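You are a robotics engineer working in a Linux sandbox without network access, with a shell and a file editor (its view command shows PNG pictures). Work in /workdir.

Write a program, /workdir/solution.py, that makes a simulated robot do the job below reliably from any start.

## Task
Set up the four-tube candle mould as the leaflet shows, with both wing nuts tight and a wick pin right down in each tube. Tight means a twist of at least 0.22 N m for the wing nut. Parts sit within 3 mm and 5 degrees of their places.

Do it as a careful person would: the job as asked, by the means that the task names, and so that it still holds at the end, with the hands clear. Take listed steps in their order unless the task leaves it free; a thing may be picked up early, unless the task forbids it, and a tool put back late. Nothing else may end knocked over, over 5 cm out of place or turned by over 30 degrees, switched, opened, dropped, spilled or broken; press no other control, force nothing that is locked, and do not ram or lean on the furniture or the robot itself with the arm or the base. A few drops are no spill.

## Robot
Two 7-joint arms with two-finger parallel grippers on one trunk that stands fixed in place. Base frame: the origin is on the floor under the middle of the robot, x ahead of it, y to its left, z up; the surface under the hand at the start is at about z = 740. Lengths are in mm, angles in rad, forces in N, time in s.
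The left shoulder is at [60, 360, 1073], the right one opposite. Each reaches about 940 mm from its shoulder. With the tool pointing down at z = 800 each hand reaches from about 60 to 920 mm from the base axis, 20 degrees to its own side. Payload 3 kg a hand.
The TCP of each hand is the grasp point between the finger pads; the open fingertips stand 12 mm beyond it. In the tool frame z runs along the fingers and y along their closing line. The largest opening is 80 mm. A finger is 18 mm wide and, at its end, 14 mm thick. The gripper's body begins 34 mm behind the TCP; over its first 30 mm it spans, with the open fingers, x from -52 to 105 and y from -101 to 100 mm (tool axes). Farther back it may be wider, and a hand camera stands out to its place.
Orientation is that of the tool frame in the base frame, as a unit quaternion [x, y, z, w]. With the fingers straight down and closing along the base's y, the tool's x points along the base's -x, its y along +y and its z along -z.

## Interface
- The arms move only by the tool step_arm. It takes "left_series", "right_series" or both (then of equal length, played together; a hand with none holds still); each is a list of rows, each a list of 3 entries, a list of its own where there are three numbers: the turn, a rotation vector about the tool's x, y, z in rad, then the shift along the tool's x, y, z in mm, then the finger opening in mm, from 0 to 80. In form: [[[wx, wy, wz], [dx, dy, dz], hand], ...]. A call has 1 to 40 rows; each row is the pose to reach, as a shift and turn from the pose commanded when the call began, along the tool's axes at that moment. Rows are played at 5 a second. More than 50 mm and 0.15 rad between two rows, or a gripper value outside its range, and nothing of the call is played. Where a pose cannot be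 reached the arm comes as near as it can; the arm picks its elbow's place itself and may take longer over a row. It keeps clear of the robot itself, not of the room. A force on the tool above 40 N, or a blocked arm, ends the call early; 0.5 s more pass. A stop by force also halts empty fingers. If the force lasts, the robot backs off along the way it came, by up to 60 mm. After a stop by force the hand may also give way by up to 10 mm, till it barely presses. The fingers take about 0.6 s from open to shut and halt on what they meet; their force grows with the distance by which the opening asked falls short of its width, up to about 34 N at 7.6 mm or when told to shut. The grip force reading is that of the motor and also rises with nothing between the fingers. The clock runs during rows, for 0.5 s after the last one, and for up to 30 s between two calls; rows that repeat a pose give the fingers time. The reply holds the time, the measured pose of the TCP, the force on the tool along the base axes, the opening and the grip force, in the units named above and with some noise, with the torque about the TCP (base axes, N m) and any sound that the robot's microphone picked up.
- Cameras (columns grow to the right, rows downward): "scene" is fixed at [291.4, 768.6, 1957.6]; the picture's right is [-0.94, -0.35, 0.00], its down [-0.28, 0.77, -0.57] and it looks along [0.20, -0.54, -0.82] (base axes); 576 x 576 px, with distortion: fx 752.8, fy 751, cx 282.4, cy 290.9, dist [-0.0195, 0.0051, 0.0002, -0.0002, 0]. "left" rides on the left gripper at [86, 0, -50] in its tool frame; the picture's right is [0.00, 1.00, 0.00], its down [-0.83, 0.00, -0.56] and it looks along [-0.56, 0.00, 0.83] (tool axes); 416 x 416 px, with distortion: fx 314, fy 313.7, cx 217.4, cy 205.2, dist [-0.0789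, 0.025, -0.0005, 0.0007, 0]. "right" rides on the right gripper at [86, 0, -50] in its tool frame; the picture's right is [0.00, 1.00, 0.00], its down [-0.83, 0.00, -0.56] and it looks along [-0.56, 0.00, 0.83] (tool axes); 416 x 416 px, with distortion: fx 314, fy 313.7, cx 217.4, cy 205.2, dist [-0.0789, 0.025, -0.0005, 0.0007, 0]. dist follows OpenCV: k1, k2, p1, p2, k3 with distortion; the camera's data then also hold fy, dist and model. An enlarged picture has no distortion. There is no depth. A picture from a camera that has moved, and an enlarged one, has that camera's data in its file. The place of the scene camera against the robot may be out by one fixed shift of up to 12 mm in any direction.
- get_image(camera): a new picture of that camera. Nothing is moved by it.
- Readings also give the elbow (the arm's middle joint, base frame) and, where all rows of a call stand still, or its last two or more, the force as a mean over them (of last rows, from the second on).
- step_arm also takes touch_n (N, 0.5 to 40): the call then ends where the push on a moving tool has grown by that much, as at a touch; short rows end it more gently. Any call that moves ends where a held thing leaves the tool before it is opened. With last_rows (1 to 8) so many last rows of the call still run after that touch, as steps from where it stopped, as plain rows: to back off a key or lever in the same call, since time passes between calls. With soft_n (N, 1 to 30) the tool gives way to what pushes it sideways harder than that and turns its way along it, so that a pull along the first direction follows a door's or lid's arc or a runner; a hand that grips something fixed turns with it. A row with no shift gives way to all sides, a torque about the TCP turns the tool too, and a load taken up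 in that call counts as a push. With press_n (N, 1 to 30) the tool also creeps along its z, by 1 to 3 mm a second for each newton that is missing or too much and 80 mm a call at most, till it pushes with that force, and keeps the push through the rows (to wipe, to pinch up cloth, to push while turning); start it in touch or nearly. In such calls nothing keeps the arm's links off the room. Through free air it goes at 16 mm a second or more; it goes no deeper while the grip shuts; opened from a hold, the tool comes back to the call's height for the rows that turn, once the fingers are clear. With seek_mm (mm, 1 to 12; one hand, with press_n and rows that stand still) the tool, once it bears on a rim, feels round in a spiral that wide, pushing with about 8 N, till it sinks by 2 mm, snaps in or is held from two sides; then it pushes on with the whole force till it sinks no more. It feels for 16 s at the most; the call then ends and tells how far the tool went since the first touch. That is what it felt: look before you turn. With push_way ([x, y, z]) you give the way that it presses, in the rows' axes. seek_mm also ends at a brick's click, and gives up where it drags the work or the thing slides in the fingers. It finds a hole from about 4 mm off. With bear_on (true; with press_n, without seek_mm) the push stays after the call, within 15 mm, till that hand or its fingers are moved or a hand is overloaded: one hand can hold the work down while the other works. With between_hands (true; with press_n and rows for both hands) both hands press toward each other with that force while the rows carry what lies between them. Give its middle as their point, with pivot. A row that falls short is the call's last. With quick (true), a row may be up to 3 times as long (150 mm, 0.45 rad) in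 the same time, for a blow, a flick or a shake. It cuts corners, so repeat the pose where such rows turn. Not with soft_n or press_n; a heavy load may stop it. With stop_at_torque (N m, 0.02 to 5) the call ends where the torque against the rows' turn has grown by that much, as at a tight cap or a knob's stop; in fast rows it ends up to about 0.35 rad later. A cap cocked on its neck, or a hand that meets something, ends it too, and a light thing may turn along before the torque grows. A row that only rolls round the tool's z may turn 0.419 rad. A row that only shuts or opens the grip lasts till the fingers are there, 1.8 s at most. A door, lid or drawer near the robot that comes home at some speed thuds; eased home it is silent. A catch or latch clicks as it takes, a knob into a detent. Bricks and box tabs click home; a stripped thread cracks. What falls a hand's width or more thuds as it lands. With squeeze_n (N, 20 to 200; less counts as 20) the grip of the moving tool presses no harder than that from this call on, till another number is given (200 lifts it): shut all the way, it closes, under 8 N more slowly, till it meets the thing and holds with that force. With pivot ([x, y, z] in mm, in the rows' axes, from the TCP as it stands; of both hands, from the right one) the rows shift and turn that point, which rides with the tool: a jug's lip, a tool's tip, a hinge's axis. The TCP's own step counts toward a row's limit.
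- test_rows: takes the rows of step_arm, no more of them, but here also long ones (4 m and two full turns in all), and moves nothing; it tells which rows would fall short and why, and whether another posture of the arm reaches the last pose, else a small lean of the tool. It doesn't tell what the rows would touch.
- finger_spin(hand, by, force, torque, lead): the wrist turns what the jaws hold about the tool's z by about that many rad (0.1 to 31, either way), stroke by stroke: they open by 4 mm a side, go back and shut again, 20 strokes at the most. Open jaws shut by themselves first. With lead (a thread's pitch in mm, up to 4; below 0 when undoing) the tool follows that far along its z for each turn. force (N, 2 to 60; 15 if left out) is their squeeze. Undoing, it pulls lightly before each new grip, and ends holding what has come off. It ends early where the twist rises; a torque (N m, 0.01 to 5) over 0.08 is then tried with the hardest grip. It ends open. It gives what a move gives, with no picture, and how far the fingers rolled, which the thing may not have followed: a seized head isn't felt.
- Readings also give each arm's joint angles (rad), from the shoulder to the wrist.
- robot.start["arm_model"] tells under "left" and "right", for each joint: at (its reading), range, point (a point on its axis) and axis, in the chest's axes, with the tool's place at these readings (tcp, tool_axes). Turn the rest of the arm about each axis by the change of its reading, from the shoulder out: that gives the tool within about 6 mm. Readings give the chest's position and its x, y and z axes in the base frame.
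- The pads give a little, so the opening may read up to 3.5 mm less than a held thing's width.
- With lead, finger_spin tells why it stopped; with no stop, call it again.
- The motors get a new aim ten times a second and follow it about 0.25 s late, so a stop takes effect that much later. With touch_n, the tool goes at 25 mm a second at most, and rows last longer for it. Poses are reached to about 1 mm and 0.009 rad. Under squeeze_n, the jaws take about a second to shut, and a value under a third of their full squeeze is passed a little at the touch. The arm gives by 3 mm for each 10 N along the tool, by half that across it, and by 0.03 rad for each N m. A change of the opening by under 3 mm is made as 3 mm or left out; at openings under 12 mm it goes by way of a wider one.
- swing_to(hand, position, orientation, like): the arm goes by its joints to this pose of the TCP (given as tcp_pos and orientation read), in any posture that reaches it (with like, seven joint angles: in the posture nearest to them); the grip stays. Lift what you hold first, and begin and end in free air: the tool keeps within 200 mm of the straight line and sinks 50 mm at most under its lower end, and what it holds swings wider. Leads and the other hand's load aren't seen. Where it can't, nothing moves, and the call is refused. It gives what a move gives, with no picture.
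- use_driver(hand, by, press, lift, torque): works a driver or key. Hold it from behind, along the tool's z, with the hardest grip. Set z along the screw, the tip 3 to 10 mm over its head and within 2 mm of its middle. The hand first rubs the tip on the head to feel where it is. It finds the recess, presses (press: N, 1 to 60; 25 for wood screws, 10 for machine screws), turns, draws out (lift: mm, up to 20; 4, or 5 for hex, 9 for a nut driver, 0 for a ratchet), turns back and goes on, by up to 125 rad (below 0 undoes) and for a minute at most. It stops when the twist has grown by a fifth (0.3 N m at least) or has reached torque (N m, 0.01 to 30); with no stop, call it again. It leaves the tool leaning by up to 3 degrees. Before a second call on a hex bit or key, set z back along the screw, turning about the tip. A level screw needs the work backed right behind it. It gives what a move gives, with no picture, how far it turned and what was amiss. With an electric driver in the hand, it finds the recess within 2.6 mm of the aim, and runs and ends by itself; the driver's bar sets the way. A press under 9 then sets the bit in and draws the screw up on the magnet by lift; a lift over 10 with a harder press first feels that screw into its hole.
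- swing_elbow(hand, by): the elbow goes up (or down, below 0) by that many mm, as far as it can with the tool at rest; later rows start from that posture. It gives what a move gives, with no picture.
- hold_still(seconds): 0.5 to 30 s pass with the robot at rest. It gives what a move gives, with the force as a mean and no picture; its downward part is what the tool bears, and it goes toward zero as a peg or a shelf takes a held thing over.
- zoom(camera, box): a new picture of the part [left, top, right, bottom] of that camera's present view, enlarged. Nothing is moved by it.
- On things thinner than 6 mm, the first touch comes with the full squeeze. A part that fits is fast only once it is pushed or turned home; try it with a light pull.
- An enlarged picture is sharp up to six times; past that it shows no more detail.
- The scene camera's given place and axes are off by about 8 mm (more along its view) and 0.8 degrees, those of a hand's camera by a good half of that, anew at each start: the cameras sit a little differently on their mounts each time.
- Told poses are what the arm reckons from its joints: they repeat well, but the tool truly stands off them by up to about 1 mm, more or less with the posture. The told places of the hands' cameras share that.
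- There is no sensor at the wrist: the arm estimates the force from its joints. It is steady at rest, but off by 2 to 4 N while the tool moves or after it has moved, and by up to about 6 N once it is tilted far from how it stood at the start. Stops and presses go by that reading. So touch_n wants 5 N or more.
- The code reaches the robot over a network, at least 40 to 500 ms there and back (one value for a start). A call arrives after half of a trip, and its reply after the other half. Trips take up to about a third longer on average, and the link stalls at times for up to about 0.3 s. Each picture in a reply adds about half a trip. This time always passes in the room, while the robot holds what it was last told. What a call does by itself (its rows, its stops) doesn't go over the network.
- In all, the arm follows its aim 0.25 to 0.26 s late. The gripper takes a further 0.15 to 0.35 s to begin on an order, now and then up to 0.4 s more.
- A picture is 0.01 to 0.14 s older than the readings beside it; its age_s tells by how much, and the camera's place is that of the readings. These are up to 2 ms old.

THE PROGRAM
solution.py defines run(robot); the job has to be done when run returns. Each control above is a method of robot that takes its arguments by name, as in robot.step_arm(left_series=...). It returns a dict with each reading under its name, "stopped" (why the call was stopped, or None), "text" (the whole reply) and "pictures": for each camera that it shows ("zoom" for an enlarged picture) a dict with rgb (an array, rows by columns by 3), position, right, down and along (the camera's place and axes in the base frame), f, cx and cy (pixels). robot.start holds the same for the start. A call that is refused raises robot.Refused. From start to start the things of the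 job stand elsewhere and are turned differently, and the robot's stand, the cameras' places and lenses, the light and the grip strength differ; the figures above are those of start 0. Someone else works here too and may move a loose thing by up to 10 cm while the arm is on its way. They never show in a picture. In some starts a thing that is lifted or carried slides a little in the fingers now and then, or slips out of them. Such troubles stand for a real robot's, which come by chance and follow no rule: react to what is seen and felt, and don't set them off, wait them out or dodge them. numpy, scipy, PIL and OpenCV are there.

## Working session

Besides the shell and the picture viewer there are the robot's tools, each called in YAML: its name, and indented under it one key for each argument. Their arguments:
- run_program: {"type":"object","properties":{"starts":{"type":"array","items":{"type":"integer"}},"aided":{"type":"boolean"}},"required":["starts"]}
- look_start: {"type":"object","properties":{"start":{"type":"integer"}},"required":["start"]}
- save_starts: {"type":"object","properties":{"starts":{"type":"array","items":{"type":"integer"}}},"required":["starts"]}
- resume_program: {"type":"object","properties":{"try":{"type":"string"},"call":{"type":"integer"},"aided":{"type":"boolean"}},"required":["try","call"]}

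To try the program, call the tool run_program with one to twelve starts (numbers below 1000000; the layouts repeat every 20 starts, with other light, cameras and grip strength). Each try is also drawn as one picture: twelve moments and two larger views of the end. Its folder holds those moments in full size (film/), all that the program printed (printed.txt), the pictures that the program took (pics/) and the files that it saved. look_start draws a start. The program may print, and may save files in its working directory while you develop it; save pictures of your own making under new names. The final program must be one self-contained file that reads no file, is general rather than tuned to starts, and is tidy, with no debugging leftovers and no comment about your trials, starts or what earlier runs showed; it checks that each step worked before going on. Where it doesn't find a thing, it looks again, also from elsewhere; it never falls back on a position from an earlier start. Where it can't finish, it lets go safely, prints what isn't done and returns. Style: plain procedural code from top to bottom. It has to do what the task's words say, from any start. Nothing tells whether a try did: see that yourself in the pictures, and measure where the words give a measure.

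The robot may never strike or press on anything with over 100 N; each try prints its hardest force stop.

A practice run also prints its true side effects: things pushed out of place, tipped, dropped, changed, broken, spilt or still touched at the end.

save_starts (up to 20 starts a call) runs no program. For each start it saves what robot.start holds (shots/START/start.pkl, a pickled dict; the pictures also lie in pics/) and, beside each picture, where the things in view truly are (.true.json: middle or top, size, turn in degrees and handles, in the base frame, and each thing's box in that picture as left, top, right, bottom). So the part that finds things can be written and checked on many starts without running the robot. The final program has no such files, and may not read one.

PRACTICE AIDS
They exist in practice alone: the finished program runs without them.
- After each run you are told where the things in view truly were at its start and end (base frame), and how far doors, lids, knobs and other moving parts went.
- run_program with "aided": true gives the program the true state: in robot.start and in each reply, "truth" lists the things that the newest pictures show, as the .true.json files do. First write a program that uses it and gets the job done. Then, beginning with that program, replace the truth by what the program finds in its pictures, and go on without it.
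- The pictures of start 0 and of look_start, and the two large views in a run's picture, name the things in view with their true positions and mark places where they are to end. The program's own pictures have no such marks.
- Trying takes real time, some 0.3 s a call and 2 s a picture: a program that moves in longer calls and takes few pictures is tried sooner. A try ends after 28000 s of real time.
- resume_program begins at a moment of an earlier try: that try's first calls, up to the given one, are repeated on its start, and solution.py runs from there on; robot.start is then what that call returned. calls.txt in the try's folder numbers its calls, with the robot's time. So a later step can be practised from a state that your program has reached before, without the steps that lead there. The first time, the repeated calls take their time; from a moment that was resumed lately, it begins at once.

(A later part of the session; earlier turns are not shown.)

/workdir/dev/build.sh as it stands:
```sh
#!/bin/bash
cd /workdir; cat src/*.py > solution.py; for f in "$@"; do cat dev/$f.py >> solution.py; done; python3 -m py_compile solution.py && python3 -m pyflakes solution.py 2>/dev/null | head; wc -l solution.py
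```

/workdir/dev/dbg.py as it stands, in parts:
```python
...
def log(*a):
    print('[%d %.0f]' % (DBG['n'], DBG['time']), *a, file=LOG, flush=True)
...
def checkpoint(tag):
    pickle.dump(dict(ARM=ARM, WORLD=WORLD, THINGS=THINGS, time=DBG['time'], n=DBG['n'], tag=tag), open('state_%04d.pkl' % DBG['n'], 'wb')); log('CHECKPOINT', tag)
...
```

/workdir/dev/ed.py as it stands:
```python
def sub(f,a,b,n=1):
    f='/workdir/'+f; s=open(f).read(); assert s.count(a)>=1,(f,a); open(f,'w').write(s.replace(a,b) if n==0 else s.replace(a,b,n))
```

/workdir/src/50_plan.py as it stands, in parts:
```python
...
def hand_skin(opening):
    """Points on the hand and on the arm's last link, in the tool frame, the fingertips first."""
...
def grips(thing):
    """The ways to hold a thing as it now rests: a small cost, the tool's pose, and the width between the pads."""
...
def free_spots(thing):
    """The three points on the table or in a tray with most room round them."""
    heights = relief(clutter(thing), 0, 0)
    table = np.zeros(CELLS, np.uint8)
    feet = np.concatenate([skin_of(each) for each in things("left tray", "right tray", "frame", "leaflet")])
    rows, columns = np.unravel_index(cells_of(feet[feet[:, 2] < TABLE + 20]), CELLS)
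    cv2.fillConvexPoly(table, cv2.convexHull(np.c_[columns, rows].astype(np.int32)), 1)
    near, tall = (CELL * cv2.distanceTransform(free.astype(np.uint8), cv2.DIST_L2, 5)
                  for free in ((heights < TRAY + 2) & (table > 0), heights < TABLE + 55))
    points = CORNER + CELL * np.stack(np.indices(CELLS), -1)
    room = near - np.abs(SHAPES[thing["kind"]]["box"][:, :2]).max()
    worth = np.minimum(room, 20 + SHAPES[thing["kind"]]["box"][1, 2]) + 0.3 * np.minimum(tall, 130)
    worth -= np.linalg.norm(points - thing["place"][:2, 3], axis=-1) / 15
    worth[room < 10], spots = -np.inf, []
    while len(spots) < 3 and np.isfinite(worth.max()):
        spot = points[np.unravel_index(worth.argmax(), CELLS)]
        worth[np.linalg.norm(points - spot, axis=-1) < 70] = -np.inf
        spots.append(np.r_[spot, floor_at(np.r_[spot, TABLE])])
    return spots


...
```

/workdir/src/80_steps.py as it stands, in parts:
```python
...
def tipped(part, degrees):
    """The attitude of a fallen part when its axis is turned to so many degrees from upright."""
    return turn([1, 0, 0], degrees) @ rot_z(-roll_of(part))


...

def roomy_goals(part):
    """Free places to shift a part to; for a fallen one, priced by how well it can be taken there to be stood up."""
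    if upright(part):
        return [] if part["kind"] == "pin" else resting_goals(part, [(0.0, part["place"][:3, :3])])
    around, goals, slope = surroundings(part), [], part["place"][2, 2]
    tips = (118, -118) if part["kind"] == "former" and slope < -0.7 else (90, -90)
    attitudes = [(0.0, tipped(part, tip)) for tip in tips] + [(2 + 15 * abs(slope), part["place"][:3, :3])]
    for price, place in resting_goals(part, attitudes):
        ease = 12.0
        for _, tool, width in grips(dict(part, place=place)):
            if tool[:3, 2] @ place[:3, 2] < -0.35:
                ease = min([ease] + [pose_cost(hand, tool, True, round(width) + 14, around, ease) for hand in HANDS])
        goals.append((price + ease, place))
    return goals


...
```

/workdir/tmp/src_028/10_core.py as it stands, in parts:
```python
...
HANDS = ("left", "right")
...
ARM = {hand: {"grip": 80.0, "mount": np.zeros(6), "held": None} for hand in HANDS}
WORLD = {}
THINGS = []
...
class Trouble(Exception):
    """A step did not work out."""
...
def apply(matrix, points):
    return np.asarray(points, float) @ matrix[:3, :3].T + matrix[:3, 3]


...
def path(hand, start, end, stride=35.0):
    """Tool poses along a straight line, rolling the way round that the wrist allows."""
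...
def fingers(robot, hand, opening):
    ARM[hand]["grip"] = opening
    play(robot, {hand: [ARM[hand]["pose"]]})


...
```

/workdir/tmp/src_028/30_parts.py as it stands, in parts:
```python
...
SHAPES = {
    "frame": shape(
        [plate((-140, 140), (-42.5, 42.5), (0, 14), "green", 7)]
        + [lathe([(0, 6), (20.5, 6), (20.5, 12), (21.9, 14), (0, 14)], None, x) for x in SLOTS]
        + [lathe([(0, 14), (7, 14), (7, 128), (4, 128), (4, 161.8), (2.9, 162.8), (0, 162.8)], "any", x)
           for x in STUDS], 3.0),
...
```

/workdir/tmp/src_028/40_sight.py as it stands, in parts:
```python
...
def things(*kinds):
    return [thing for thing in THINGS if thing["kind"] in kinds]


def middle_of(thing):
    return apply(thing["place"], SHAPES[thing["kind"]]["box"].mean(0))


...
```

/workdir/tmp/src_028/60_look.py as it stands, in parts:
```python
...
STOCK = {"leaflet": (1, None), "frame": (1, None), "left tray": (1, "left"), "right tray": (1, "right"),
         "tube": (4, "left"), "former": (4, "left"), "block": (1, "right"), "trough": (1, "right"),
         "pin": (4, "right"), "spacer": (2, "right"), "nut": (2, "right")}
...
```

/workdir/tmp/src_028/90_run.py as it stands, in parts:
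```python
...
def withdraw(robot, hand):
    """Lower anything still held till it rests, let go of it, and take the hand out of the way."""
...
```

```bash
cd /workdir && export OMP_NUM_THREADS=1 OPENBLAS_NUM_THREADS=1 && cat > tmp/e.py <<'EOF'
import sys; sys.path.insert(0,'dev')
from ed import sub
sub('src/80_steps.py','''def roomy_goals(part):''','''def rights(part, tool):
    """Whether a grip comes at a fallen part from its top's side, and leaves room under the hand to stand it up."""
    if tool[:3, 2] @ part["place"][:3, 2] > -0.35:
        return False
    hand, edges = apply(np.linalg.inv(part["place"]) @ tool, hand_skin(60)), SHAPES[part["kind"]]["edges"]
    return any((hand @ tipped(part, tip)[2]).min() > (edges @ tipped(part, tip)[2]).min() + 2 for tip in (29, -29))


def roomy_goals(part):''')
sub('src/80_steps.py','''        ease = 12.0
        for _, tool, width in grips(dict(part, place=place)):
            if tool[:3, 2] @ place[:3, 2] < -0.35:
''','''        ease, moved = 12.0, dict(part, place=place)
        for _, tool, width in grips(moved):
            if rights(moved, tool):
''')
EOF
python3 tmp/e.py && dev/build.sh && cat dev/t_plan.py | head -50; cat dev/lib.py | head -30; timeout 550 python3 dev/t_fall.py "[16,48]"
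```

```text
1860 solution.py
import sys; sys.path.insert(0,'dev')
from lib import *
from multiprocessing import Pool
cv2.setNumThreads(1)
def sethand(h,T):
    q=posture(h,T); ARM[h].update(pose=T,angles=q if q is not None else posture(h,T,None,0.4))
    if ARM[h]['held']: ARM[h]['held']['place']=T@ARM[h]['hold']
def do(P,up):
    th=P['thing']; h=P['hand']; T0=P['tool']; hold=np.linalg.inv(T0)@th['place']; T1=P['goal']@np.linalg.inv(hold); sethand(OTHER[h],PARK[OTHER[h]])
    txt='%s%s%.1f/%d%s'%(th['kind'][:2],h[0].upper(),P['cost'],lean_of(T0),'s'*P['slanted'])
    if isinstance(P['width'],int): txt+='P%d'%P['width']
    if not upright(th): txt+='>%d^%d'%(lean_of(T1),np.degrees(np.arccos(P['goal'][2,2]*.99999)))
    way=way_out(T0,P['slanted']); rise=rise_over(th,T0,way); back=max(RUN_IN*P['slanted'],rise+20)
    if route(h,shifted(T0,back*way)) is None: txt+='(R0)'
    lift=70 if th['kind']=='pin' and upright(th) else back-15
    ARM[h].update(held=th,hold=hold); sethand(h,shifted(T0,4*UP+lift*way))
    if th['kind']=='nut' and P['seat'] is not None:
        _,st=best_sweep([h],th,P["seat"],np.linalg.inv(hold),165)
        if st is None: txt+='(SWEEP)'
        else: T1=mould()@st@np.linalg.inv(hold)
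    if route(h,shifted(T1,up*UP)) is None: txt+='(R1)'; pickle.dump(dict(ARM=ARM,WORLD=WORLD,THINGS=THINGS,hand=h,target=shifted(T1,up*UP)),open('tmp/noroute%d.pkl'%S[0],'wb'))
    sethand(h,T1); ARM[h]['held']=None; sethand(h,shifted(T1,50*UP)); th['moves']=th.get('moves',0)+1
    return txt
S=[0]
def one(s):
    S[0]=s; sign=1 if s<20 else -1; s=s%20
    D=load(s); THINGS[:]=pickle.load(open('tmp/things%d.pkl'%s,'rb')); o=[]; t0=time.time()
    for t in things('pin'):
        if abs(depth_of(t))<4: t['place']=shifted(t['place'],depth_of(t)*UP)
    for t in things('nut'):
        if not upright(t): t['place']=t['place']@pose([0,0,0],rot_z(roll_of(t)+16.5*sign))
    for h in HANDS: ARM[h]['held']=None; sethand(h,PARK[h])
    steps=[('former',x) for x in (-78,78,-26,26)]+[('tube',x) for x in (-78,78,-26,26)]+[('trough',0)]+[(k,x) for k in ('spacer','nut') for x in STUDS]+[('pin',x) for x in SLOTS]
    for kind,x in steps:
        if len(sys.argv)>2 and kind not in sys.argv[2]:
            th=[t for t in things(kind) if 'seat' not in t][0]; th['seat']=seat_of(kind,x); th['place']=mould()@th['seat']; continue
        for k in range(8):
            try: P=next_move(kind,x)
            except Trouble:
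                pickle.dump(THINGS,open('tmp/stuck%d%s.pkl'%(s,kind),'wb'))
                o.append(kind+'NONE'); th=[t for t in things(kind) if 'seat' not in t][0]; th['seat']=seat_of(kind,x); th['place']=mould()@th['seat']; break
            th=P['thing']; tube=th['kind']=='pin' and P['goal'][2,2]>.8
            if P['seat'] is not None:
                tx=do(P,SEATS[kind][1]+32); th['seat']=P['seat']; th['place']=mould()@th['seat']
                if P['cost']>8 or '(' in tx or kind=='nut': o.append(tx)
                if kind=='nut':
                    hh=best_sweep([P['hand'],OTHER[P['hand']]],th,th['seat'],FLAT_GRIP,210)[0]
                    if hh!=P['hand']: o.append('(RATCHET %s)'%hh)
                break
            o.append('~'+do(P,32+122*tube)); g=P['goal']; th['place']=g
import sys,glob,pickle,time
import numpy as np,cv2
np.set_printoptions(precision=2,suppress=True,linewidth=200)
for _f in sorted(glob.glob('/workdir/src/*.py')): exec(compile(open(_f).read(),_f,'exec'))
def load(s):
    f='/workdir/tmp/cal%d.pkl'%s
    D=pickle.load(open(f,'rb')); WORLD['arm_model']=D['start']['arm_model']; WORLD['chest']=np.array(D['start']['chest position'])
    return D
def tile(ims,cols,out='/workdir/tmp/a.png',scale=1):
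    if scale!=1: ims=[cv2.resize(np.ascontiguousarray(i),None,fx=scale,fy=scale,interpolation=cv2.INTER_AREA if scale<1 else cv2.INTER_CUBIC) for i in ims]
    h=max(i.shape[0] for i in ims); w=max(i.shape[1] for i in ims); rows=(len(ims)+cols-1)//cols
    M=np.zeros((h*rows,w*cols,3),np.uint8)
    for j,i in enumerate(ims):
        if i.ndim==2: i=np.dstack([i]*3)
        M[(j//cols)*h:(j//cols)*h+i.shape[0],(j%cols)*w:(j%cols)*w+i.shape[1]]=i
    cv2.imwrite(out,M[...,::-1])
from scipy.ndimage import map_coordinates,maximum_filter
from scipy.optimize import minimize
def _escore(v,P,T,s=0.8):
    u=project(v,P); t=unit(project(v,P+T*0.1)-u); n=t[...,::-1]*[1,-1]
    if ('g',s) not in v: v['g',s]=cv2.GaussianBlur(v['rgb'].astype(np.float32),(0,0),s)
    im=v['g',s]; S=lambda u:np.stack([map_coordinates(im[...,k],[u[...,1],u[...,0]],order=1,mode='nearest') for k in range(3)],-1)
    return np.sqrt(np.linalg.norm(S(u+n*.7)-S(u-n*.7),axis=-1)+1)*((u>1)&(u<414)).all(-1)
def circ(x,y,z,r,n=90):
    a=np.arange(n)*2*np.pi/n
    return np.c_[x+r*np.cos(a),y+r*np.sin(a),z+0*a],np.c_[-np.sin(a),np.cos(a),0*a]
def fitc(cs,p0,ss=(3,0.8)):
    p=np.array(p0,float)
    for s in ss:
        f=lambda p:-sum(_escore(c,*circ(*p),s).mean() for c in cs)
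16 nut 90 [ 508 -285] 45s ~nuR28.1/23sP34>23^89 ~nuR14.2/14>14^89 ~nuR13.7/13>14^89 ~nuR13.7/13>14^89 NONE
48 spacer 90 [ 576 -179] 52s ~spR6.8/0P17>0^89 ~spR13.2/21s>39^29 spR1.9/0
```

```bash
cd /workdir && cat tmp/fall1.txt | sort -n | cut -c1-170
```

```text
0 nut 90 [ 430 -254] 6s ~nuR12.4/21>44^24 nuR0.8/6
1 spacer 90 [ 628 -193] 23s ~spR10.6/41>24^24 spR5.4/20
2 tube 90 [506 247] 3s ~tuL5.0/37>52^0 tuL0.2/0
3 former 0 [712 206] 2s foL0.1/0
4 pin 88 [ 476 -429] 15s NONE
5 pin 88 [425  17] 44s NONE
6 spacer 90 [ 474 -282] 60s ~spR13.3/12sP18>12^89 ~spR11.4/17>44^29 spR3.2/0
7 nut 90 [ 507 -222] 11s ~nuR9.5/11sP12>12^89 ~nuR11.0/37>27^24 nuR1.2/6
8 trough 0 [ 449 -219] 1s trR1.8/6
9 pin 88 [ 917 -292] 26s ~piR22.6/23P35>24^89 ~piR10.9/37>52^0 piL1.6/0
10 pin 88 [ 465 -313] 4s ~piR9.6/42>45^0 piL1.9/0
11 former 121 [478 183] 20s ~foL4.5/31>0^89 ~foL9.0/23>48^18 foL0.7/6
12 tube 0 [773 261] 3s tuL0.2/0
13 pin 88 [ 606 -388] 13s ~piR10.6/0P13>2^89 ~piR9.0/44>45^0 piL1.6/0
14 pin 88 [ 666 -286] 15s ~piR5.3/8>10^89 ~piR9.1/41>48^0 piL1.7/0
15 nut 90 [ 407 -258] 6s ~nuR10.8/21>44^24 nuR1.7/12
16 nut 90 [ 508 -285] 47s ~nuR28.1/23sP34>23^89 ~nuR6.4/14>14^89 ~nuR4.8/13>14^89 ~nuR8.8/13>14^89 NONE
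17 pin 88 [ 455 -492] 21s NONE
18 spacer 0 [493 -51] 18s spR4.5/6s
19 spacer 90 [ 610 -292] 14s ~spR14.5/10s>51^29 spR2.0/0
20 tube 90 [624 140] 3s ~tuL4.9/16>73^0 tuL0.1/0
21 pin 88 [ 623 -409] 14s ~piR13.3/0P3>2^89 ~piR9.0/45>45^0 piL1.9/0
22 spacer 90 [ 510 -274] 15s ~spR11.6/16>44^29 spR2.6/0
23 nut 90 [ 494 -361] 21s ~nuL40.6/23sP38>23^89 ~nuL20.9/20>44^24 nuR1.4/12
24 trough 0 [ 457 -217] 0s trR1.2/6
25 tube 0 [491 398] 1s tuL0.2/0
26 spacer 90 [522 -48] 44s ~spR7.1/12P18>11^89 ~spR10.5/42>24^24 spR2.4/0
27 nut 0 [ 469 -211] 6s nuR3.7/12
28 pin 88 [ 518 -280] 18s ~piR13.8/0P3>2^89 ~piR9.7/41>48^0 piL1.4/0
29 former 90 [566 171] 4s ~foL8.5/23>48^18 foL0.0/0
30 tube 0 [540 473] 2s tuL0.1/0
31 pin 88 [ 623 -194] 14s ~piR11.5/0P3>1^89 ~piR9.0/44>45^0 piL1.9/0
32 tube 0 [595 368] 1s tuL0.0/0
33 spacer 90 [ 507 -129] 20s ~spR11.6/41>24^24 spR2.2/0
34 former 0 [445 329] 2s foL1.3/6
35 trough 0 [ 448 -237] 1s trR3.5/12
36 tube 90 [584 355] 2s ~tuL4.8/0>89^0 tuL0.1/0
37 nut 90 [ 455 -305] 12s ~nuR5.1/0>0^89 ~nuR9.8/44>27^18 nuR0.0/0
38 spacer 0 [ 639 -187] 6s spR2.6/0
39 spacer 0 [ 581 -224] 8s spR2.1/0
40 nut 0 [ 541 -278] 8s nuR2.5/12
41 pin 88 [ 850 -256] 5s ~piR13.0/29>58^0 piL1.9/0
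42 pin 88 [ 706 -510] 16s ~piR17.6/23sP35>24^89 ~piR10.4/37>51^0 piL1.6/0
43 nut 90 [ 322 -291] 4s ~nuR12.6/20>44^24 nuR1.0/6
44 former 180 [539 431] 227s ~foL17.8/23P40>38^117 ~foL5.7/17>10^89 ~foL10.0/23>47^18 foR0.7/6
45 nut 90 [ 360 -283] 8s ~nuR13.5/37s>27^24 nuR1.8/12
46 pin 88 [ 359 -245] 23s ~piR13.4/1>0^89 ~piR9.1/44>45^0 piL1.6/0
47 nut 90 [ 390 -138] 12s ~nuR7.7/12P12>11^89 ~nuR10.4/37>27^24 nuR0.9/6
48 spacer 90 [ 576 -179] 168s ~spR5.5/0P17>0^89 ~spR2.7/0>0^89 ~spR2.7/0>0^89 ~spR2.7/0>0^89 ~piR9.5/12>12^87 NONE
49 spacer 90 [ 674 -282] 46s ~spR7.3/12P18>11^89 ~spR11.7/16>44^29 spR2.0/0
50 pin 88 [ 580 -473] 3s ~piR11.5/29>58^0 piL1.9/0
51 pin 88 [673  12] 25s NONE
52 nut 0 [623  18] 4s nuL1.2/6
53 former 121 [439 417] 13s ~foL5.9/21>9^89 ~foL11.2/16>49^24 foL0.1/0
54 tube 90 [705 340] 32s ~tuL4.9/0s>0^89 ~tuL4.9/32>58^0 tuL0.8/0
55 pin 88 [581  31] 38s NONE
56 nut 90 [ 499 -199] 10s ~nuR8.3/23P12>24^89 ~nuL11.0/20>44^24 nuL0.1/0
57 nut 90 [ 394 -290] 3s ~nuR18.5/16>44^29 nuR0.0/0
58 tube 90 [665 154] 2s ~tuL4.7/0>89^0 tuL0.0/0
59 nut 90 [ 363 -320] 13s ~nuR7.9/12P12>12^89 ~nuR9.2/44>27^18 nuR0.6/6
60 trough 0 [ 543 -238] 93s ~nuR8.7/5s ~spR5.8/11s ~nuR4.2/0 NONE
61 spacer 90 [595 -69] 13s ~spR15.9/10s>51^29 spR5.4/20
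62 nut 90 [414 -89] 4s ~nuL12.0/41>23^24 nuR1.2/6
63 nut 90 [ 500 -286] 10s ~nuR6.7/12P12>12^89 ~nuR10.8/20>45^24 nuR0.6/6
64 pin 88 [ 394 -269] 11s ~piR14.2/0P3>2^89 ~piR9.7/41>48^0 piL1.6/0
65 former 90 [335 436] 7s ~foL9.7/41>30^18 foL2.0/12
66 pin 88 [ 404 -265] 13s ~piR5.3/1>0^89 ~piR9.1/44>45^0 piL1.6/0
67 spacer 90 [633 -24] 13s ~spL16.8/37>23^29 spR1.9/0
68 spacer 90 [ 576 -239] 79s ~spR4.1/0P17>0^89 ~spR2.5/0>0^89 ~spR12.2/42>24^24 spR1.9/0
69 nut 90 [ 450 -230] 4s ~nuR17.7/37>27^24 nuR0.6/6
70 spacer 0 [ 583 -265] 8s spR2.0/0
71 tube 90 [568 353] 2s ~tuL5.6/24>65^0 tuL0.1/0
72 pin 88 [580  34] 5s ~piR10.8/42>45^0 piL1.5/0
73 spacer 90 [ 658 -223] 52s ~spR7.8/24sP17>24^89 ~spR11.6/17>44^29 spR2.0/0
74 pin 88 [ 430 -196] 14s ~piR12.9/12P3>10^89 ~piR9.4/45>45^0(R1) piL1.7/0
75 tube 90 [503 349] 4s ~tuL5.0/45>45^0 tuL0.5/0
76 pin 88 [ 599 -253] 13s ~piR10.2/0P3>2^89 ~piR9.1/44>44^0 piR1.9/0
77 pin 88 [ 577 -308] 10s ~piR6.4/1>0^89 ~piR9.1/44>45^0 piL1.5/0
78 spacer 0 [ 591 -251] 18s spR11.6/12s
79 pin 88 [ 519 -220] 19s ~piR4.2/1>0^89 ~piR10.4/37>52^0 piL1.6/0
80 nut 0 [ 513 -107] 17s ~nuR2.7/0P16 nuR0.2/0
81 spacer 0 [ 694 -220] 114s ~spR3.5/0P18 spR5.4/21
82 pin 88 [371 -84] 29s ~piR18.7/23P35>24^89 ~piR12.9/31>58^0 piL1.6/0
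83 tube 90 [529 202] 5s ~tuL5.3/0>89^0 tuL0.0/0
84 nut 0 [ 415 -291] 31s ~nuR7.7/0P4 nuR1.3/12
86 nut 0 [ 378 -242] 4s nuR2.5/12
87 nut 0 [ 443 -276] 59s NONE
88 tube 0 [462 340] 2s tuL0.5/0
89 nut 0 [ 615 -267] 28s ~nuR5.8/23P4 nuR0.2/0
```

```bash
cd /workdir && export OMP_NUM_THREADS=1 OPENBLAS_NUM_THREADS=1 && cat > tmp/e.py <<'EOF'
import sys; sys.path.insert(0,'dev')
from ed import sub
sub('src/80_steps.py','ease, moved = 12.0,','ease, moved = 18.0,')
sub('src/50_plan.py','''    """The three points on the table or in a tray with most room round them."""''','''    """The points on the table or in a tray with most room round them; the more, the oftener a thing has been moved."""''')
sub('src/50_plan.py','while len(spots) < 3 and','while len(spots) < 3 + 2 * thing.get("moves", 0) and')
EOF
python3 tmp/e.py && dev/build.sh && cat dev/v_fall.py; timeout 550 python3 dev/t_fall.py "[16,68]"; python3 dev/v_fall.py "[4,5,17,51,55,60,87,16]"
```

```text
1860 solution.py
import sys; sys.path.insert(0,'dev')
from t_fall import *
from why import top
ims=[]
for seed in eval(sys.argv[1]):
    th,kind,x,tip=scatter(seed); im=top(th,190,1.3); cv2.putText(im,str(seed),(4,20),0,.7,(255,255,255),2); ims.append(im)
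tile(ims,3)
16 nut 90 [ 508 -285] 27s ~nuR34.1/23sP34>23^89 ~nuR5.4/14>14^89 ~nuL9.7/20>44^24 nuL0.5/0
68 spacer 90 [ 576 -239] 57s ~spR5.5/0P17>0^89 ~spR12.2/42>24^24 spR1.9/0
```

View /workdir/tmp/a.png

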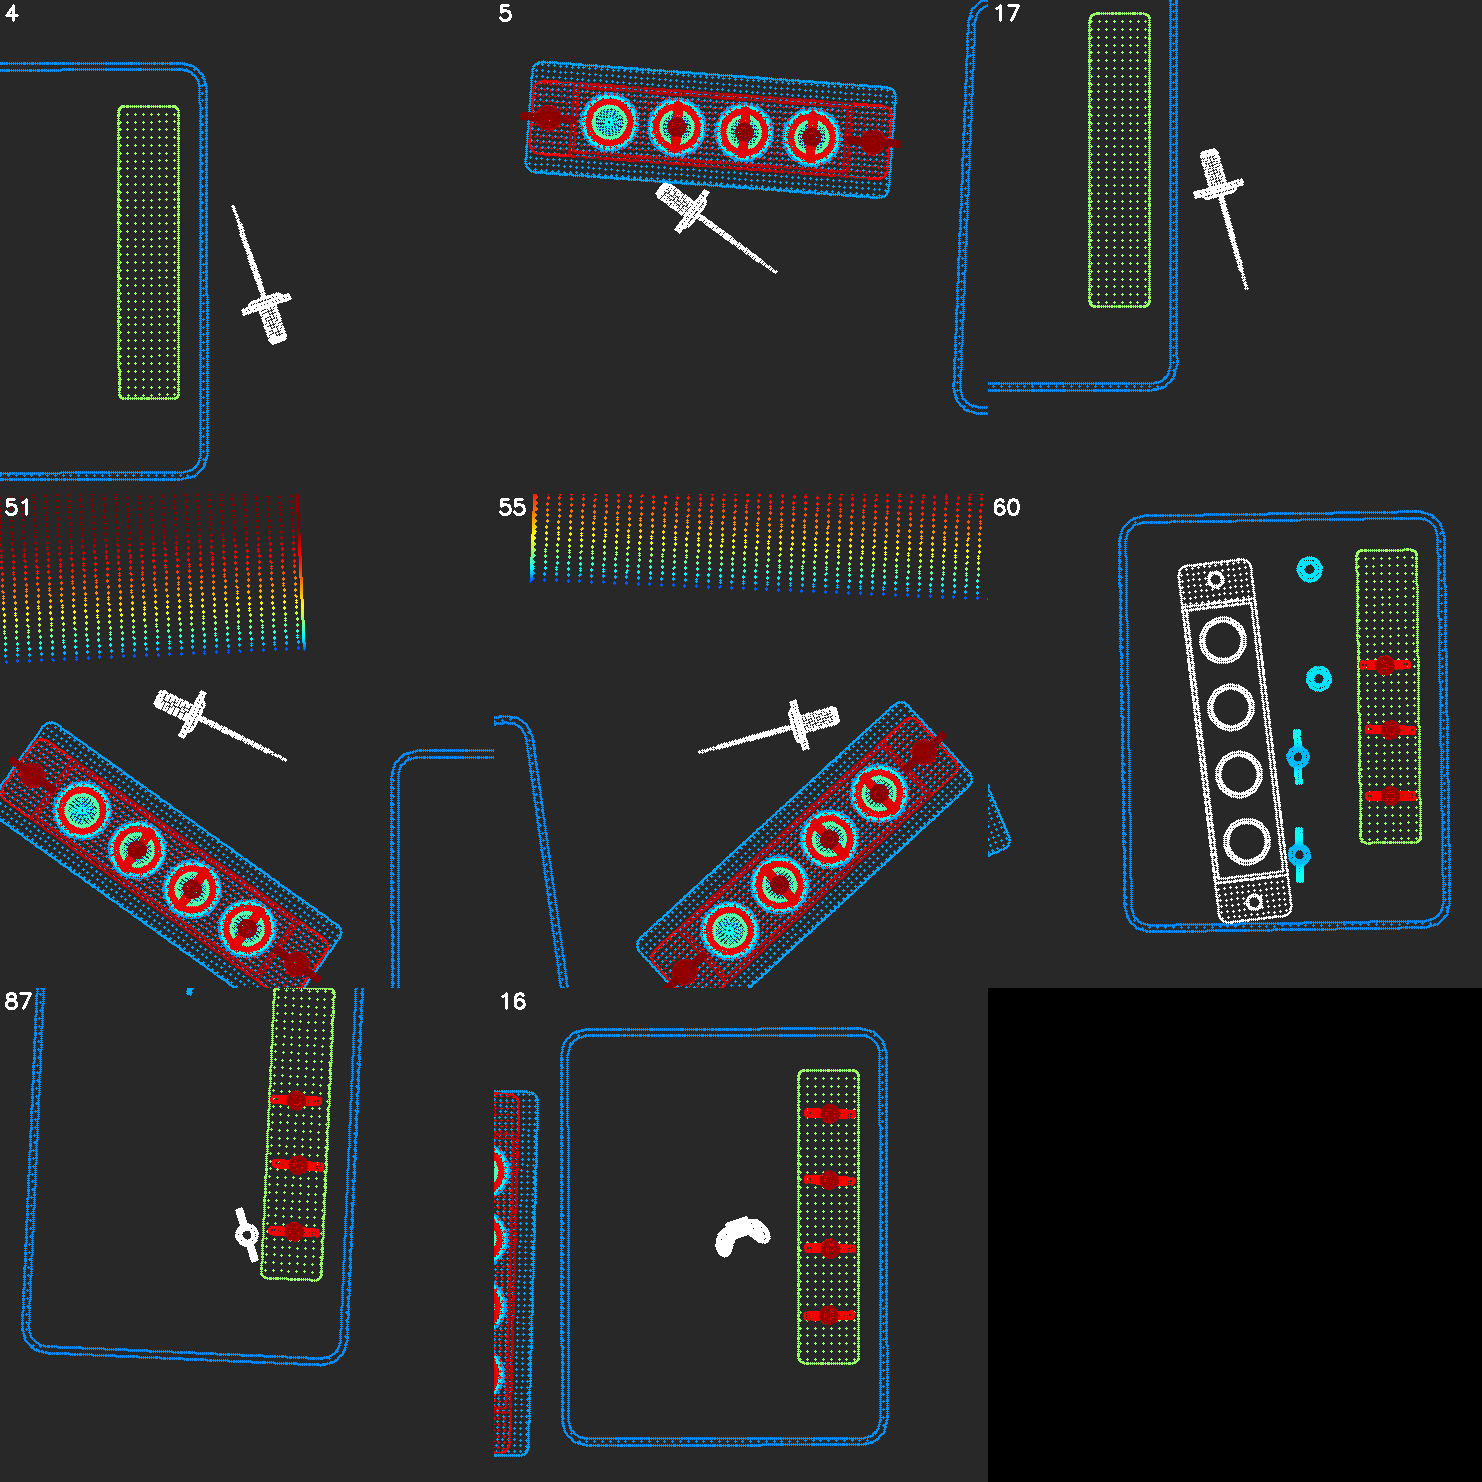

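```bash
cd /workdir && export OMP_NUM_THREADS=1 OPENBLAS_NUM_THREADS=1 && cat > dev/drop.py <<'EOF'

# ======== development only: let parts go in mid-carry, to practise the recovery
DROP = {'left': 4, 'rng': None, 'armed': False}
def drop_now(robot, hand):
    part = ARM[hand]['held']; log('INJECT DROP', part['kind'], middle_of(part))
    DROP['left'] -= 1; DROP['armed'] = False
    fingers(robot, hand, min(int(ARM[hand]['width']) + 8, 80)); fingers(robot, hand, 0)
_take2 = take
def take(robot, plan):
    if DROP['rng'] is None: DROP['rng'] = np.random.default_rng(int(abs(robot.start['left_tcp_pos'][0]) * 10 + robot.start['pictures']['left']['cx'] * 100))
    DROP['armed'] = False
    _take2(robot, plan)
    p = {'former': .2, 'tube': .12, 'trough': .25, 'spacer': .35, 'nut': .35, 'pin': .35}[plan['thing']['kind']]
    if DROP['left'] > 0 and plan['seat'] is not None and DROP['rng'].random() < p:
        DROP['armed'] = True
        if DROP['rng'].random() < 0.3: drop_now(robot, plan['hand'])
_swing2 = swing
def swing(robot, hand, angles):
    if DROP['armed'] and ARM[hand]['held']:
        share = DROP['rng'].random() ** 1.5
        if share > 0.05: _swing2(robot, hand, ARM[hand]['angles'] + share * (angles - ARM[hand]['angles']))
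        drop_now(robot, hand)
    _swing2(robot, hand, angles)
_fill2 = fill_seat; SKIP = []
def fill_seat(robot, kind, x):
    if x in SKIP and kind != 'trough': return
    try: _fill2(robot, kind, x)
    except Trouble as t:
        checkpoint('FAILED %s' % t)
        if kind == 'trough': raise
        for h in HANDS: withdraw(robot, h)
        SKIP.append(x); STOCK[kind] = (min(STOCK[kind][0], len(things(kind))), STOCK[kind][1])
_next2 = next_move; NONE = {}
def next_move(kind, x):
    if NONE.get((kind, x), 0) >= 2: raise Trouble('hopeless')
    keep = pickle.dumps(dict(ARM=ARM, WORLD=WORLD, THINGS=THINGS, kind=kind, x=x))
    try: return _next2(kind, x)
    except Trouble:
        NONE[kind, x] = NONE.get((kind, x), 0) + 1; open('none_%04d.pkl' % DBG['n'], 'wb').write(keep); raise
EOF
timeout 500 python3 dev/t_plan.py "[14]" spacer; dev/build.sh dbg drop; cat dev/rep.sh; grep -h -B3 -A6 "slipped" runs/02[458]_*/log.txt | grep -E "TAKE|slipped|search" | cut -c1-200 | head -60
```

```text
14 160s ~spL12.9/20s
1994 solution.py
#!/bin/bash
# short report of a batch
cd /workdir
for r in runs/$1_start*; do echo "== ${r#runs/} $(grep REAL $r/log.txt | cut -d']' -f2) seeks $(grep -c seek_mm $r/log.txt) twists $(awk '/STROKE/{t=$8} /CHECKPOINT/{if(t!="")printf "%s ",t; t=""}' $r/log.txt)"
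grep -nE "Setback|leant|thud|its limit|Traceback|  posture" $r/log.txt | sed -E 's/PRINT //; s/\{.*\} //; s/F \[.*open/open/' | cut -c1-${2:-170} | head -${3:-8}; done
```

run_program:
  starts: [74,63,65,69,76,78,79]

```text
start 74: the program ran to its end; ended at 1993 s after 815 calls; force stops 0; side effects: none; picture: runs/029_start74/film.png
truly, at the start (base frame, mm): mould frame middle [483.0, 98.0, 821.0], turned -81.0 degrees; tip former middle [343.0, 425.0, 759.0], turned -90.0 degrees; mould tube middle [506.0, 457.0, 799.0], turned -60.0 degrees; wick pin middle [396.0, -303.0, 826.0], turned -90.0 degrees; tip former middle [322.0, 293.0, 759.0], turned 155.0 degrees; mould tube middle [535.0, 316.0, 799.0], turned 75.0 degrees; wick pin middle [448.0, -304.0, 826.0], turned -90.0 degrees; tip former middle [413.0, 480.0, 759.0], turned -121.0 degrees; mould tube middle [575.0, 480.0, 799.0], turned -119.0 degrees; wick pin middle [498.0, -302.0, 826.0], turned -90.0 degrees; tip former middle [411.0, 340.0, 759.0], turned -90.0 degrees; mould tube middle [624.0, 369.0, 795.0], turned -68.0 degrees; wick pin middle [653.0, -303.0, 744.0], turned 10.0 degrees; pouring trough middle [453.0, -157.0, 756.0], turned 0.0 degrees; spacer middle [483.0, -249.0, 752.0], turned 67.0 degrees; spacer middle [558.0, -233.0, 752.0], turned -90.0 degrees
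truly, at the end (base frame, mm): mould frame middle [483.0, 98.0, 821.0], turned -81.0 degrees; tip former middle [487.0, 71.0, 761.0], turned -155.0 degrees; mould tube middle [487.0, 72.0, 819.0], turned -126.0 degrees; wick pin middle [472.0, 174.0, 831.0], turned 9.0 degrees; tip former middle [480.0, 123.0, 761.0], turned -26.0 degrees; mould tube middle [480.0, 123.0, 819.0], turned 23.0 degrees; wick pin middle [480.0, 122.0, 831.0], turned 9.0 degrees; tip former middle [472.0, 175.0, 761.0], turned -109.0 degrees; mould tube middle [472.0, 175.0, 819.0], turned 175.0 degrees; wick pin middle [487.0, 71.0, 831.0], turned 9.0 degrees; tip former middle [495.0, 20.0, 761.0], turned -113.0 degrees; mould tube middle [495.0, 20.0, 819.0], turned 1.0 degrees; wick pin middle [495.0, 21.0, 831.0], turned 9.0 degrees; pouring trough middle [483.0, 98.0, 880.0], turned 99.0 degrees; spacer middle [426.0, -163.0, 752.0], turned 100.0 degrees; spacer middle [503.0, -26.0, 886.0], turned -66.0 degrees
Setback: the left hand did not get through (stopped in row 6 (left hand): the held thing left the tool; the commanded pose is now the measured one)
Setback: the former slipped out of the fingers
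Setback: the former slipped out of the fingers
Setback: the left hand did not get through (stopped in row 5 (left hand): the held thing left the tool; the commanded pose is now the measured one)
Setback: the spacer slipped out of the fingers
Setback: no spacer can be brought to its seat
Setback: no spacer can be brought to its seat
Setback: hopeless
Setback: hopeless
Setback: hopeless
Setback: hopeless
Setback: hopeless
Setback: hopeless
Setback: hopeless
Setback: hopeless
Setback: hopeless
Setback: hopeless
Setback: the nut slipped out of the fingers
Setback: the wing nut did not come tight on its spacer
Not done: spacer at +125 mm, nut at +125 mm

start 63: the program ran to its end; ended at 2061 s after 942 calls; force stops 0; side effects: none; picture: runs/029_start63/film.png
truly, at the start (base frame, mm): mould frame middle [556.0, -10.0, 821.0], turned -79.0 degrees; tip former middle [397.0, 321.0, 759.0], turned -90.0 degrees; mould tube middle [554.0, 296.0, 799.0], turned -76.0 degrees; wick pin middle [446.0, -403.0, 826.0], turned -90.0 degrees; tip former middle [411.0, 213.0, 759.0], turned -60.0 degrees; mould tube middle [538.0, 237.0, 799.0], turned -90.0 degrees; wick pin middle [498.0, -404.0, 826.0], turned -90.0 degrees; tip former middle [479.0, 352.0, 759.0], turned 93.0 degrees; mould tube middle [610.0, 340.0, 799.0], turned 83.0 degrees; wick pin middle [550.0, -403.0, 826.0], turned -90.0 degrees; tip former middle [686.0, 220.0, 755.0], turned -43.0 degrees; mould tube middle [608.0, 237.0, 799.0], turned -90.0 degrees; wick pin middle [704.0, -371.0, 751.0], turned 134.0 degrees; pouring trough middle [503.0, -257.0, 756.0], turned 0.0 degrees; spacer middle [533.0, -351.0, 752.0], turned -93.0 degrees; spacer middle [556.0, -308.0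, 752.0], turned -4.0 degrees
truly, at the end (base frame, mm): mould frame middle [556.0, -10.0, 821.0], turned -79.0 degrees; tip former middle [551.0, 15.0, 761.0], turned -139.0 degrees; mould tube middle [714.0, 67.0, 757.0], turned -179.0 degrees; wick pin middle [444.0, -401.0, 826.0], turned -90.0 degrees; tip former middle [541.0, 66.0, 761.0], turned -154.0 degrees; mould tube middle [561.0, -35.0, 819.0], turned -154.0 degrees; wick pin middle [541.0, 67.0, 832.0], turned 11.0 degrees; tip former middle [561.0, -35.0, 761.0], turned 42.0 degrees; mould tube middle [571.0, -87.0, 819.0], turned -146.0 degrees; wick pin middle [561.0, -36.0, 831.0], turned 11.0 degrees; tip former middle [570.0, -87.0, 761.0], turned 73.0 degrees; mould tube middle [541.0, 66.0, 819.0], turned -123.0 degrees; wick pin middle [570.0, -87.0, 831.0], turned -169.0 degrees; pouring trough middle [556.0, -10.0, 880.0], turned 101.0 degrees; spacer middle [532.0, 113.0, 886.0], turned -131.0 degrees; spacer middle [579.0, -133.0, 885.0], turned 172.0 degrees
Setback: the former slipped out of the fingers
Setback: the tube slipped out of the fingers
Setback: no tube can be brought to its seat
Setback: no tube can be brought to its seat
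Setback: hopeless
Setback: hopeless
Setback: hopeless
Setback: hopeless
Setback: hopeless
Setback: hopeless
Setback: hopeless
Setback: hopeless
Setback: hopeless
Setback: hopeless
Setback: hopeless
Setback: hopeless
Setback: the spacer slipped out of the fingers
Setback: the pin slipped out of the fingers
Not done: tube at +26 mm, pin at +26 mm

start 65: the program ran to its end; ended at 1794 s after 782 calls; force stops 0; side effects: none; picture: runs/029_start65/film.png
truly, at the start (base frame, mm): mould frame middle [516.0, 41.0, 821.0], turned -94.0 degrees; tip former middle [343.0, 375.0, 759.0], turned -90.0 degrees; mould tube middle [490.0, 347.0, 799.0], turned -55.0 degrees; wick pin middle [391.0, -354.0, 826.0], turned -92.0 degrees; tip former middle [324.0, 294.0, 759.0], turned -137.0 degrees; mould tube middle [483.0, 290.0, 799.0], turned -90.0 degrees; wick pin middle [443.0, -357.0, 826.0], turned -92.0 degrees; tip former middle [621.0, 267.0, 755.0], turned 88.0 degrees; mould tube middle [618.0, 376.0, 795.0], turned -7.0 degrees; wick pin middle [494.0, -357.0, 826.0], turned -92.0 degrees; tip former middle [424.0, 270.0, 759.0], turned 27.0 degrees; mould tube middle [553.0, 290.0, 799.0], turned -90.0 degrees; wick pin middle [547.0, -361.0, 826.0], turned -92.0 degrees; pouring trough middle [454.0, -210.0, 756.0], turned -2.0 degrees; spacer middle [470.0, -274.0, 752.0], turned 4.0 degrees; spacer middle [561.0, -268.0, 752.0], turned 75.0 degrees
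truly, at the end (base frame, mm): mould frame middle [516.0, 41.0, 821.0], turned -94.0 degrees; tip former middle [522.0, 118.0, 761.0], turned -140.0 degrees; mould tube middle [515.0, 15.0, 819.0], turned -164.0 degrees; wick pin middle [521.0, 117.0, 832.0], turned -5.0 degrees; tip former middle [515.0, 15.0, 761.0], turned 173.0 degrees; mould tube middle [518.0, 66.0, 819.0], turned -140.0 degrees; wick pin middle [518.0, 66.0, 832.0], turned -5.0 degrees; tip former middle [511.0, -37.0, 761.0], turned 120.0 degrees; mould tube middle [510.0, -37.0, 819.0], turned 47.0 degrees; wick pin middle [514.0, 15.0, 832.0], turned -4.0 degrees; tip former middle [518.0, 67.0, 761.0], turned 68.0 degrees; mould tube middle [521.0, 118.0, 819.0], turned -139.0 degrees; wick pin middle [511.0, -37.0, 832.0], turned -3.0 degrees; pouring trough middle [517.0, 40.0, 881.0], turned 86.0 degrees; spacer middle [507.0, -84.0, 886.0], turned 39.0 degrees; spacer middle [713.0, -211.0, 748.0], turned -73.0 degrees
Setback: the former is no longer where it was seen
Setback: the spacer slipped out of the fingers
Setback: the spacer slipped out of the fingers
Setback: the spacer is no longer where it was seen
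Setback: the spacer is no longer where it was seen
Setback: no spacer can be brought to its seat
Setback: no spacer can be brought to its seat
Setback: hopeless
Setback: hopeless
Setback: hopeless
Setback: hopeless
Setback: hopeless
Setback: hopeless
Setback: hopeless
Setback: hopeless
Setback: hopeless
Setback: hopeless
Setback: hopeless
Setback: the nut slipped out of the fingers
Setback: the nut slipped out of the fingers
Setback: the wing nut did not come tight on its spacer
Setback: the pin does not sit right
Not done: spacer at +125 mm, nut at +125 mm

start 69: the program ran to its end; ended at 2299 s after 1049 calls; force stops 0; side effects: none; picture: runs/029_start69/film.png
truly, at the start (base frame, mm): mould frame middle [601.0, -2.0, 821.0], turned 162.0 degrees; tip former middle [441.0, 388.0, 759.0], turned -90.0 degrees; mould tube middle [581.0, 388.0, 799.0], turned -90.0 degrees; wick pin middle [506.0, -360.0, 826.0], turned -90.0 degrees; tip former middle [421.0, 322.0, 759.0], turned 140.0 degrees; mould tube middle [580.0, 303.0, 799.0], turned -90.0 degrees; wick pin middle [557.0, -360.0, 826.0], turned -90.0 degrees; tip former middle [527.0, 388.0, 759.0], turned -180.0 degrees; mould tube middle [673.0, 406.0, 799.0], turned -81.0 degrees; wick pin middle [608.0, -358.0, 826.0], turned -90.0 degrees; tip former middle [508.0, 303.0, 759.0], turned -90.0 degrees; mould tube middle [670.0, 325.0, 799.0], turned 95.0 degrees; wick pin middle [741.0, -295.0, 753.0], turned 93.0 degrees; pouring trough middle [563.0, -213.0, 756.0], turned 0.0 degrees; spacer middle [598.0, -313.0, 752.0], turned -104.0 degrees; spacer middle [668.0, -289.0, 752.0], turned -91.0 degrees
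truly, at the end (base frame, mm): mould frame middle [601.0, -3.0, 821.0], turned 162.0 degrees; tip former middle [676.0, -27.0, 761.0], turned 117.0 degrees; mould tube middle [676.0, -27.0, 819.0], turned 101.0 degrees; wick pin middle [577.0, 5.0, 831.0], turned -109.0 degrees; tip former middle [527.0, 22.0, 761.0], turned 76.0 degrees; mould tube middle [625.0, -10.0, 819.0], turned -64.0 degrees; wick pin middle [626.0, -10.0, 831.0], turned -109.0 degrees; tip former middle [576.0, 5.0, 761.0], turned 144.0 degrees; mould tube middle [576.0, 6.0, 819.0], turned -134.0 degrees; wick pin middle [527.0, 22.0, 831.0], turned -108.0 degrees; tip former middle [626.0, -11.0, 761.0], turned -168.0 degrees; mould tube middle [528.0, 22.0, 819.0], turned 33.0 degrees; wick pin middle [674.0, -27.0, 832.0], turned -108.0 degrees; pouring trough middle [601.0, -2.0, 880.0], turned -18.0 degrees; spacer middle [483.0, 37.0, 885.0], turned -47.0 degrees; spacer middle [720.0, -42.0, 886.0], turned 146.0 degrees
Setback: the former slipped out of the fingers
Setback: the tube slipped out of the fingers
Setback: the tube slipped out of the fingers
Setback: the tube slipped out of the fingers
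Setback: the right hand did not get through (stopped in row 3 (right hand): the held thing left the tool; the commanded pose is now the measured one)
The mould is set up.

start 76: the program ran to its end; ended at 10126 s after 4338 calls; force stops 0; side effects: none; picture: runs/029_start76/film.png
truly, at the start (base frame, mm): mould frame middle [480.0, -83.0, 821.0], turned -2.0 degrees; tip former middle [393.0, 375.0, 759.0], turned -90.0 degrees; mould tube middle [524.0, 348.0, 799.0], turned 75.0 degrees; wick pin middle [446.0, -353.0, 826.0], turned -90.0 degrees; tip former middle [467.0, 243.0, 759.0], turned 30.0 degrees; mould tube middle [533.0, 290.0, 799.0], turned -90.0 degrees; wick pin middle [498.0, -354.0, 826.0], turned -90.0 degrees; tip former middle [672.0, 377.0, 755.0], turned -89.0 degrees; mould tube middle [626.0, 435.0, 799.0], turned 145.0 degrees; wick pin middle [550.0, -353.0, 826.0], turned -90.0 degrees; tip former middle [465.0, 317.0, 759.0], turned 22.0 degrees; mould tube middle [678.0, 298.0, 795.0], turned 56.0 degrees; wick pin middle [602.0, -354.0, 826.0], turned -90.0 degrees; pouring trough middle [503.0, -207.0, 756.0], turned 0.0 degrees; spacer middle [553.0, -283.0, 752.0], turned -90.0 degrees; spacer middle [608.0, -283.0, 752.0], turned -90.0 degrees
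truly, at the end (base frame, mm): mould frame middle [480.0, -83.0, 821.0], turned -2.0 degrees; tip former middle [506.0, -84.0, 761.0], turned 128.0 degrees; mould tube middle [403.0, -81.0, 819.0], turned 44.0 degrees; wick pin middle [446.0, -353.0, 826.0], turned -90.0 degrees; tip former middle [403.0, -81.0, 761.0], turned 73.0 degrees; mould tube middle [723.0, 40.0, 757.0], turned -170.0 degrees; wick pin middle [498.0, -354.0, 826.0], turned -90.0 degrees; tip former middle [559.0, -86.0, 761.0], turned -45.0 degrees; mould tube middle [559.0, -86.0, 819.0], turned -51.0 degrees; wick pin middle [550.0, -353.0, 826.0], turned -90.0 degrees; tip former middle [455.0, -82.0, 761.0], turned 178.0 degrees; mould tube middle [455.0, -82.0, 819.0], turned 54.0 degrees; wick pin middle [602.0, -354.0, 826.0], turned -90.0 degrees; pouring trough middle [488.0, -186.0, 772.0], turned -1.0 degrees; spacer middle [553.0, -283.0, 752.0], turned -90.0 degrees; spacer middle [608.0, -283.0, 752.0], turned -90.0 degrees
Setback: the left hand did not get through (stopped in row 4 (left hand): the held thing left the tool; the commanded pose is now the measured one)
Setback: the former slipped out of the fingers
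Setback: the left hand did not get through (stopped in row 5 (left hand): the held thing left the tool; the commanded pose is now the measured one)
Setback: the former slipped out of the fingers
Setback: the left hand did not get through (stopped in row 1 (left hand): the held thing left the tool; the commanded pose is now the measured one)
Setback: the tube slipped out of the fingers
Setback: no tube can be brought to its seat
Setback: no tube can be brought to its seat
Setback: hopeless
Setback: hopeless
Setback: hopeless
Setback: hopeless
Setback: hopeless
Setback: hopeless
Setback: hopeless
Setback: hopeless
Setback: hopeless
Setback: hopeless
Setback: hopeless
Setback: hopeless
Setback: the trough slipped out of the fingers
Setback: no trough can be brought to its seat
Setback: no trough can be brought to its seat
Setback: hopeless
Setback: hopeless
Setback: hopeless
Setback: hopeless
Setback: hopeless
Setback: hopeless
Setback: hopeless
Setback: hopeless
Setback: hopeless
Setback: hopeless
Setback: hopeless
Stopped: too many setbacks with the trough
Not done: tube at +26 mm, trough at +0 mm, spacer at -125 mm, spacer at +125 mm, nut at -125 mm, nut at +125 mm, pin at -78 mm, pin at -26 mm, pin at +26 mm, pin at +78 mm

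start 78: the program ran to its end; ended at 2108 s after 919 calls; force stops 0; side effects: none; picture: runs/029_start78/film.png
truly, at the start (base frame, mm): mould frame middle [535.0, 25.0, 821.0], turned 164.0 degrees; tip former middle [376.0, 418.0, 759.0], turned -86.0 degrees; mould tube middle [516.0, 428.0, 799.0], turned -86.0 degrees; wick pin middle [446.0, -303.0, 826.0], turned -90.0 degrees; tip former middle [537.0, 289.0, 759.0], turned -153.0 degrees; mould tube middle [521.0, 343.0, 799.0], turned -86.0 degrees; wick pin middle [498.0, -304.0, 826.0], turned -90.0 degrees; tip former middle [444.0, 423.0, 759.0], turned -86.0 degrees; mould tube middle [674.0, 466.0, 795.0], turned 24.0 degrees; wick pin middle [550.0, -303.0, 826.0], turned -90.0 degrees; tip former middle [612.0, 333.0, 759.0], turned -157.0 degrees; mould tube middle [593.0, 390.0, 799.0], turned 9.0 degrees; wick pin middle [602.0, -304.0, 826.0], turned -90.0 degrees; pouring trough middle [503.0, -157.0, 756.0], turned 0.0 degrees; spacer middle [553.0, -233.0, 752.0], turned -90.0 degrees; spacer middle [625.0, -236.0, 752.0], turned -49.0 degrees
truly, at the end (base frame, mm): mould frame middle [535.0, 24.0, 821.0], turned 164.0 degrees; tip former middle [610.0, 3.0, 761.0], turned 107.0 degrees; mould tube middle [510.0, 31.0, 819.0], turned -148.0 degrees; wick pin middle [560.0, 18.0, 831.0], turned -105.0 degrees; tip former middle [560.0, 17.0, 761.0], turned -47.0 degrees; mould tube middle [611.0, 3.0, 819.0], turned 108.0 degrees; wick pin middle [460.0, 46.0, 832.0], turned 74.0 degrees; tip former middle [461.0, 46.0, 761.0], turned 166.0 degrees; mould tube middle [560.0, 17.0, 819.0], turned -22.0 degrees; wick pin middle [510.0, 31.0, 831.0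], turned -106.0 degrees; tip former middle [510.0, 31.0, 761.0], turned 170.0 degrees; mould tube middle [461.0, 46.0, 819.0], turned -22.0 degrees; wick pin middle [610.0, 3.0, 831.0], turned -105.0 degrees; pouring trough middle [535.0, 25.0, 880.0], turned -16.0 degrees; spacer middle [656.0, -10.0, 885.0], turned 130.0 degrees; spacer middle [416.0, 59.0, 886.0], turned 4.0 degrees
Setback: the former slipped out of the fingers
Setback: the spacer slipped out of the fingers
Setback: the right hand did not get through (stopped in row 5 (right hand): the held thing left the tool; the commanded pose is now the measured one)
Setback: the pin slipped out of the fingers
Setback: the pin slipped out of the fingers
Setback: the fingers did not get hold of the pin
The mould is set up.

start 79: the program ran to its end; ended at 2452 s after 1120 calls; force stops 0; side effects: none; picture: runs/029_start79/film.png
truly, at the start (base frame, mm): mould frame middle [574.0, 10.0, 821.0], turned 152.0 degrees; tip former middle [454.0, 404.0, 759.0], turned -95.0 degrees; mould tube middle [580.0, 382.0, 799.0], turned -115.0 degrees; wick pin middle [495.0, -352.0, 826.0], turned -90.0 degrees; tip former middle [446.0, 283.0, 759.0], turned -93.0 degrees; mould tube middle [570.0, 297.0, 799.0], turned 141.0 degrees; wick pin middle [546.0, -352.0, 826.0], turned -90.0 degrees; tip former middle [516.0, 425.0, 759.0], turned -65.0 degrees; mould tube middle [689.0, 444.0, 799.0], turned -76.0 degrees; wick pin middle [599.0, -352.0, 826.0], turned -90.0 degrees; tip former middle [501.0, 292.0, 759.0], turned 175.0 degrees; mould tube middle [657.0, 303.0, 799.0], turned -95.0 degrees; wick pin middle [691.0, -306.0, 752.0], turned 176.0 degrees; pouring trough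 middle [553.0, -207.0, 756.0], turned 0.0 degrees; spacer middle [575.0, -297.0, 752.0], turned -121.0 degrees; spacer middle [658.0, -283.0, 752.0], turned -90.0 degrees
truly, at the end (base frame, mm): mould frame middle [574.0, 10.0, 821.0], turned 152.0 degrees; tip former middle [551.0, 22.0, 761.0], turned 71.0 degrees; mould tube middle [644.0, -27.0, 819.0], turned 66.0 degrees; wick pin middle [504.0, 46.0, 831.0], turned -118.0 degrees; tip former middle [644.0, -27.0, 761.0], turned 121.0 degrees; mould tube middle [597.0, -3.0, 819.0], turned 113.0 degrees; wick pin middle [596.0, -2.0, 831.0], turned -117.0 degrees; tip former middle [505.0, 46.0, 761.0], turned 130.0 degrees; mould tube middle [551.0, 21.0, 819.0], turned -150.0 degrees; wick pin middle [551.0, 23.0, 831.0], turned -117.0 degrees; tip former middle [597.0, -3.0, 761.0], turned -127.0 degrees; mould tube middle [505.0, 46.0, 819.0], turned -123.0 degrees; wick pin middle [643.0, -26.0, 831.0], turned 62.0 degrees; pouring trough middle [574.0, 10.0, 880.0], turned -28.0 degrees; spacer middle [463.0, 68.0, 885.0], turned 145.0 degrees; spacer middle [685.0, -49.0, 885.0], turned -116.0 degrees
Setback: the former slipped out of the fingers
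Setback: the former slipped out of the fingers
Setback: the former was put down unseen
Setback: the spacer slipped out of the fingers
Setback: the spacer slipped out of the fingers
The mould is set up.
```

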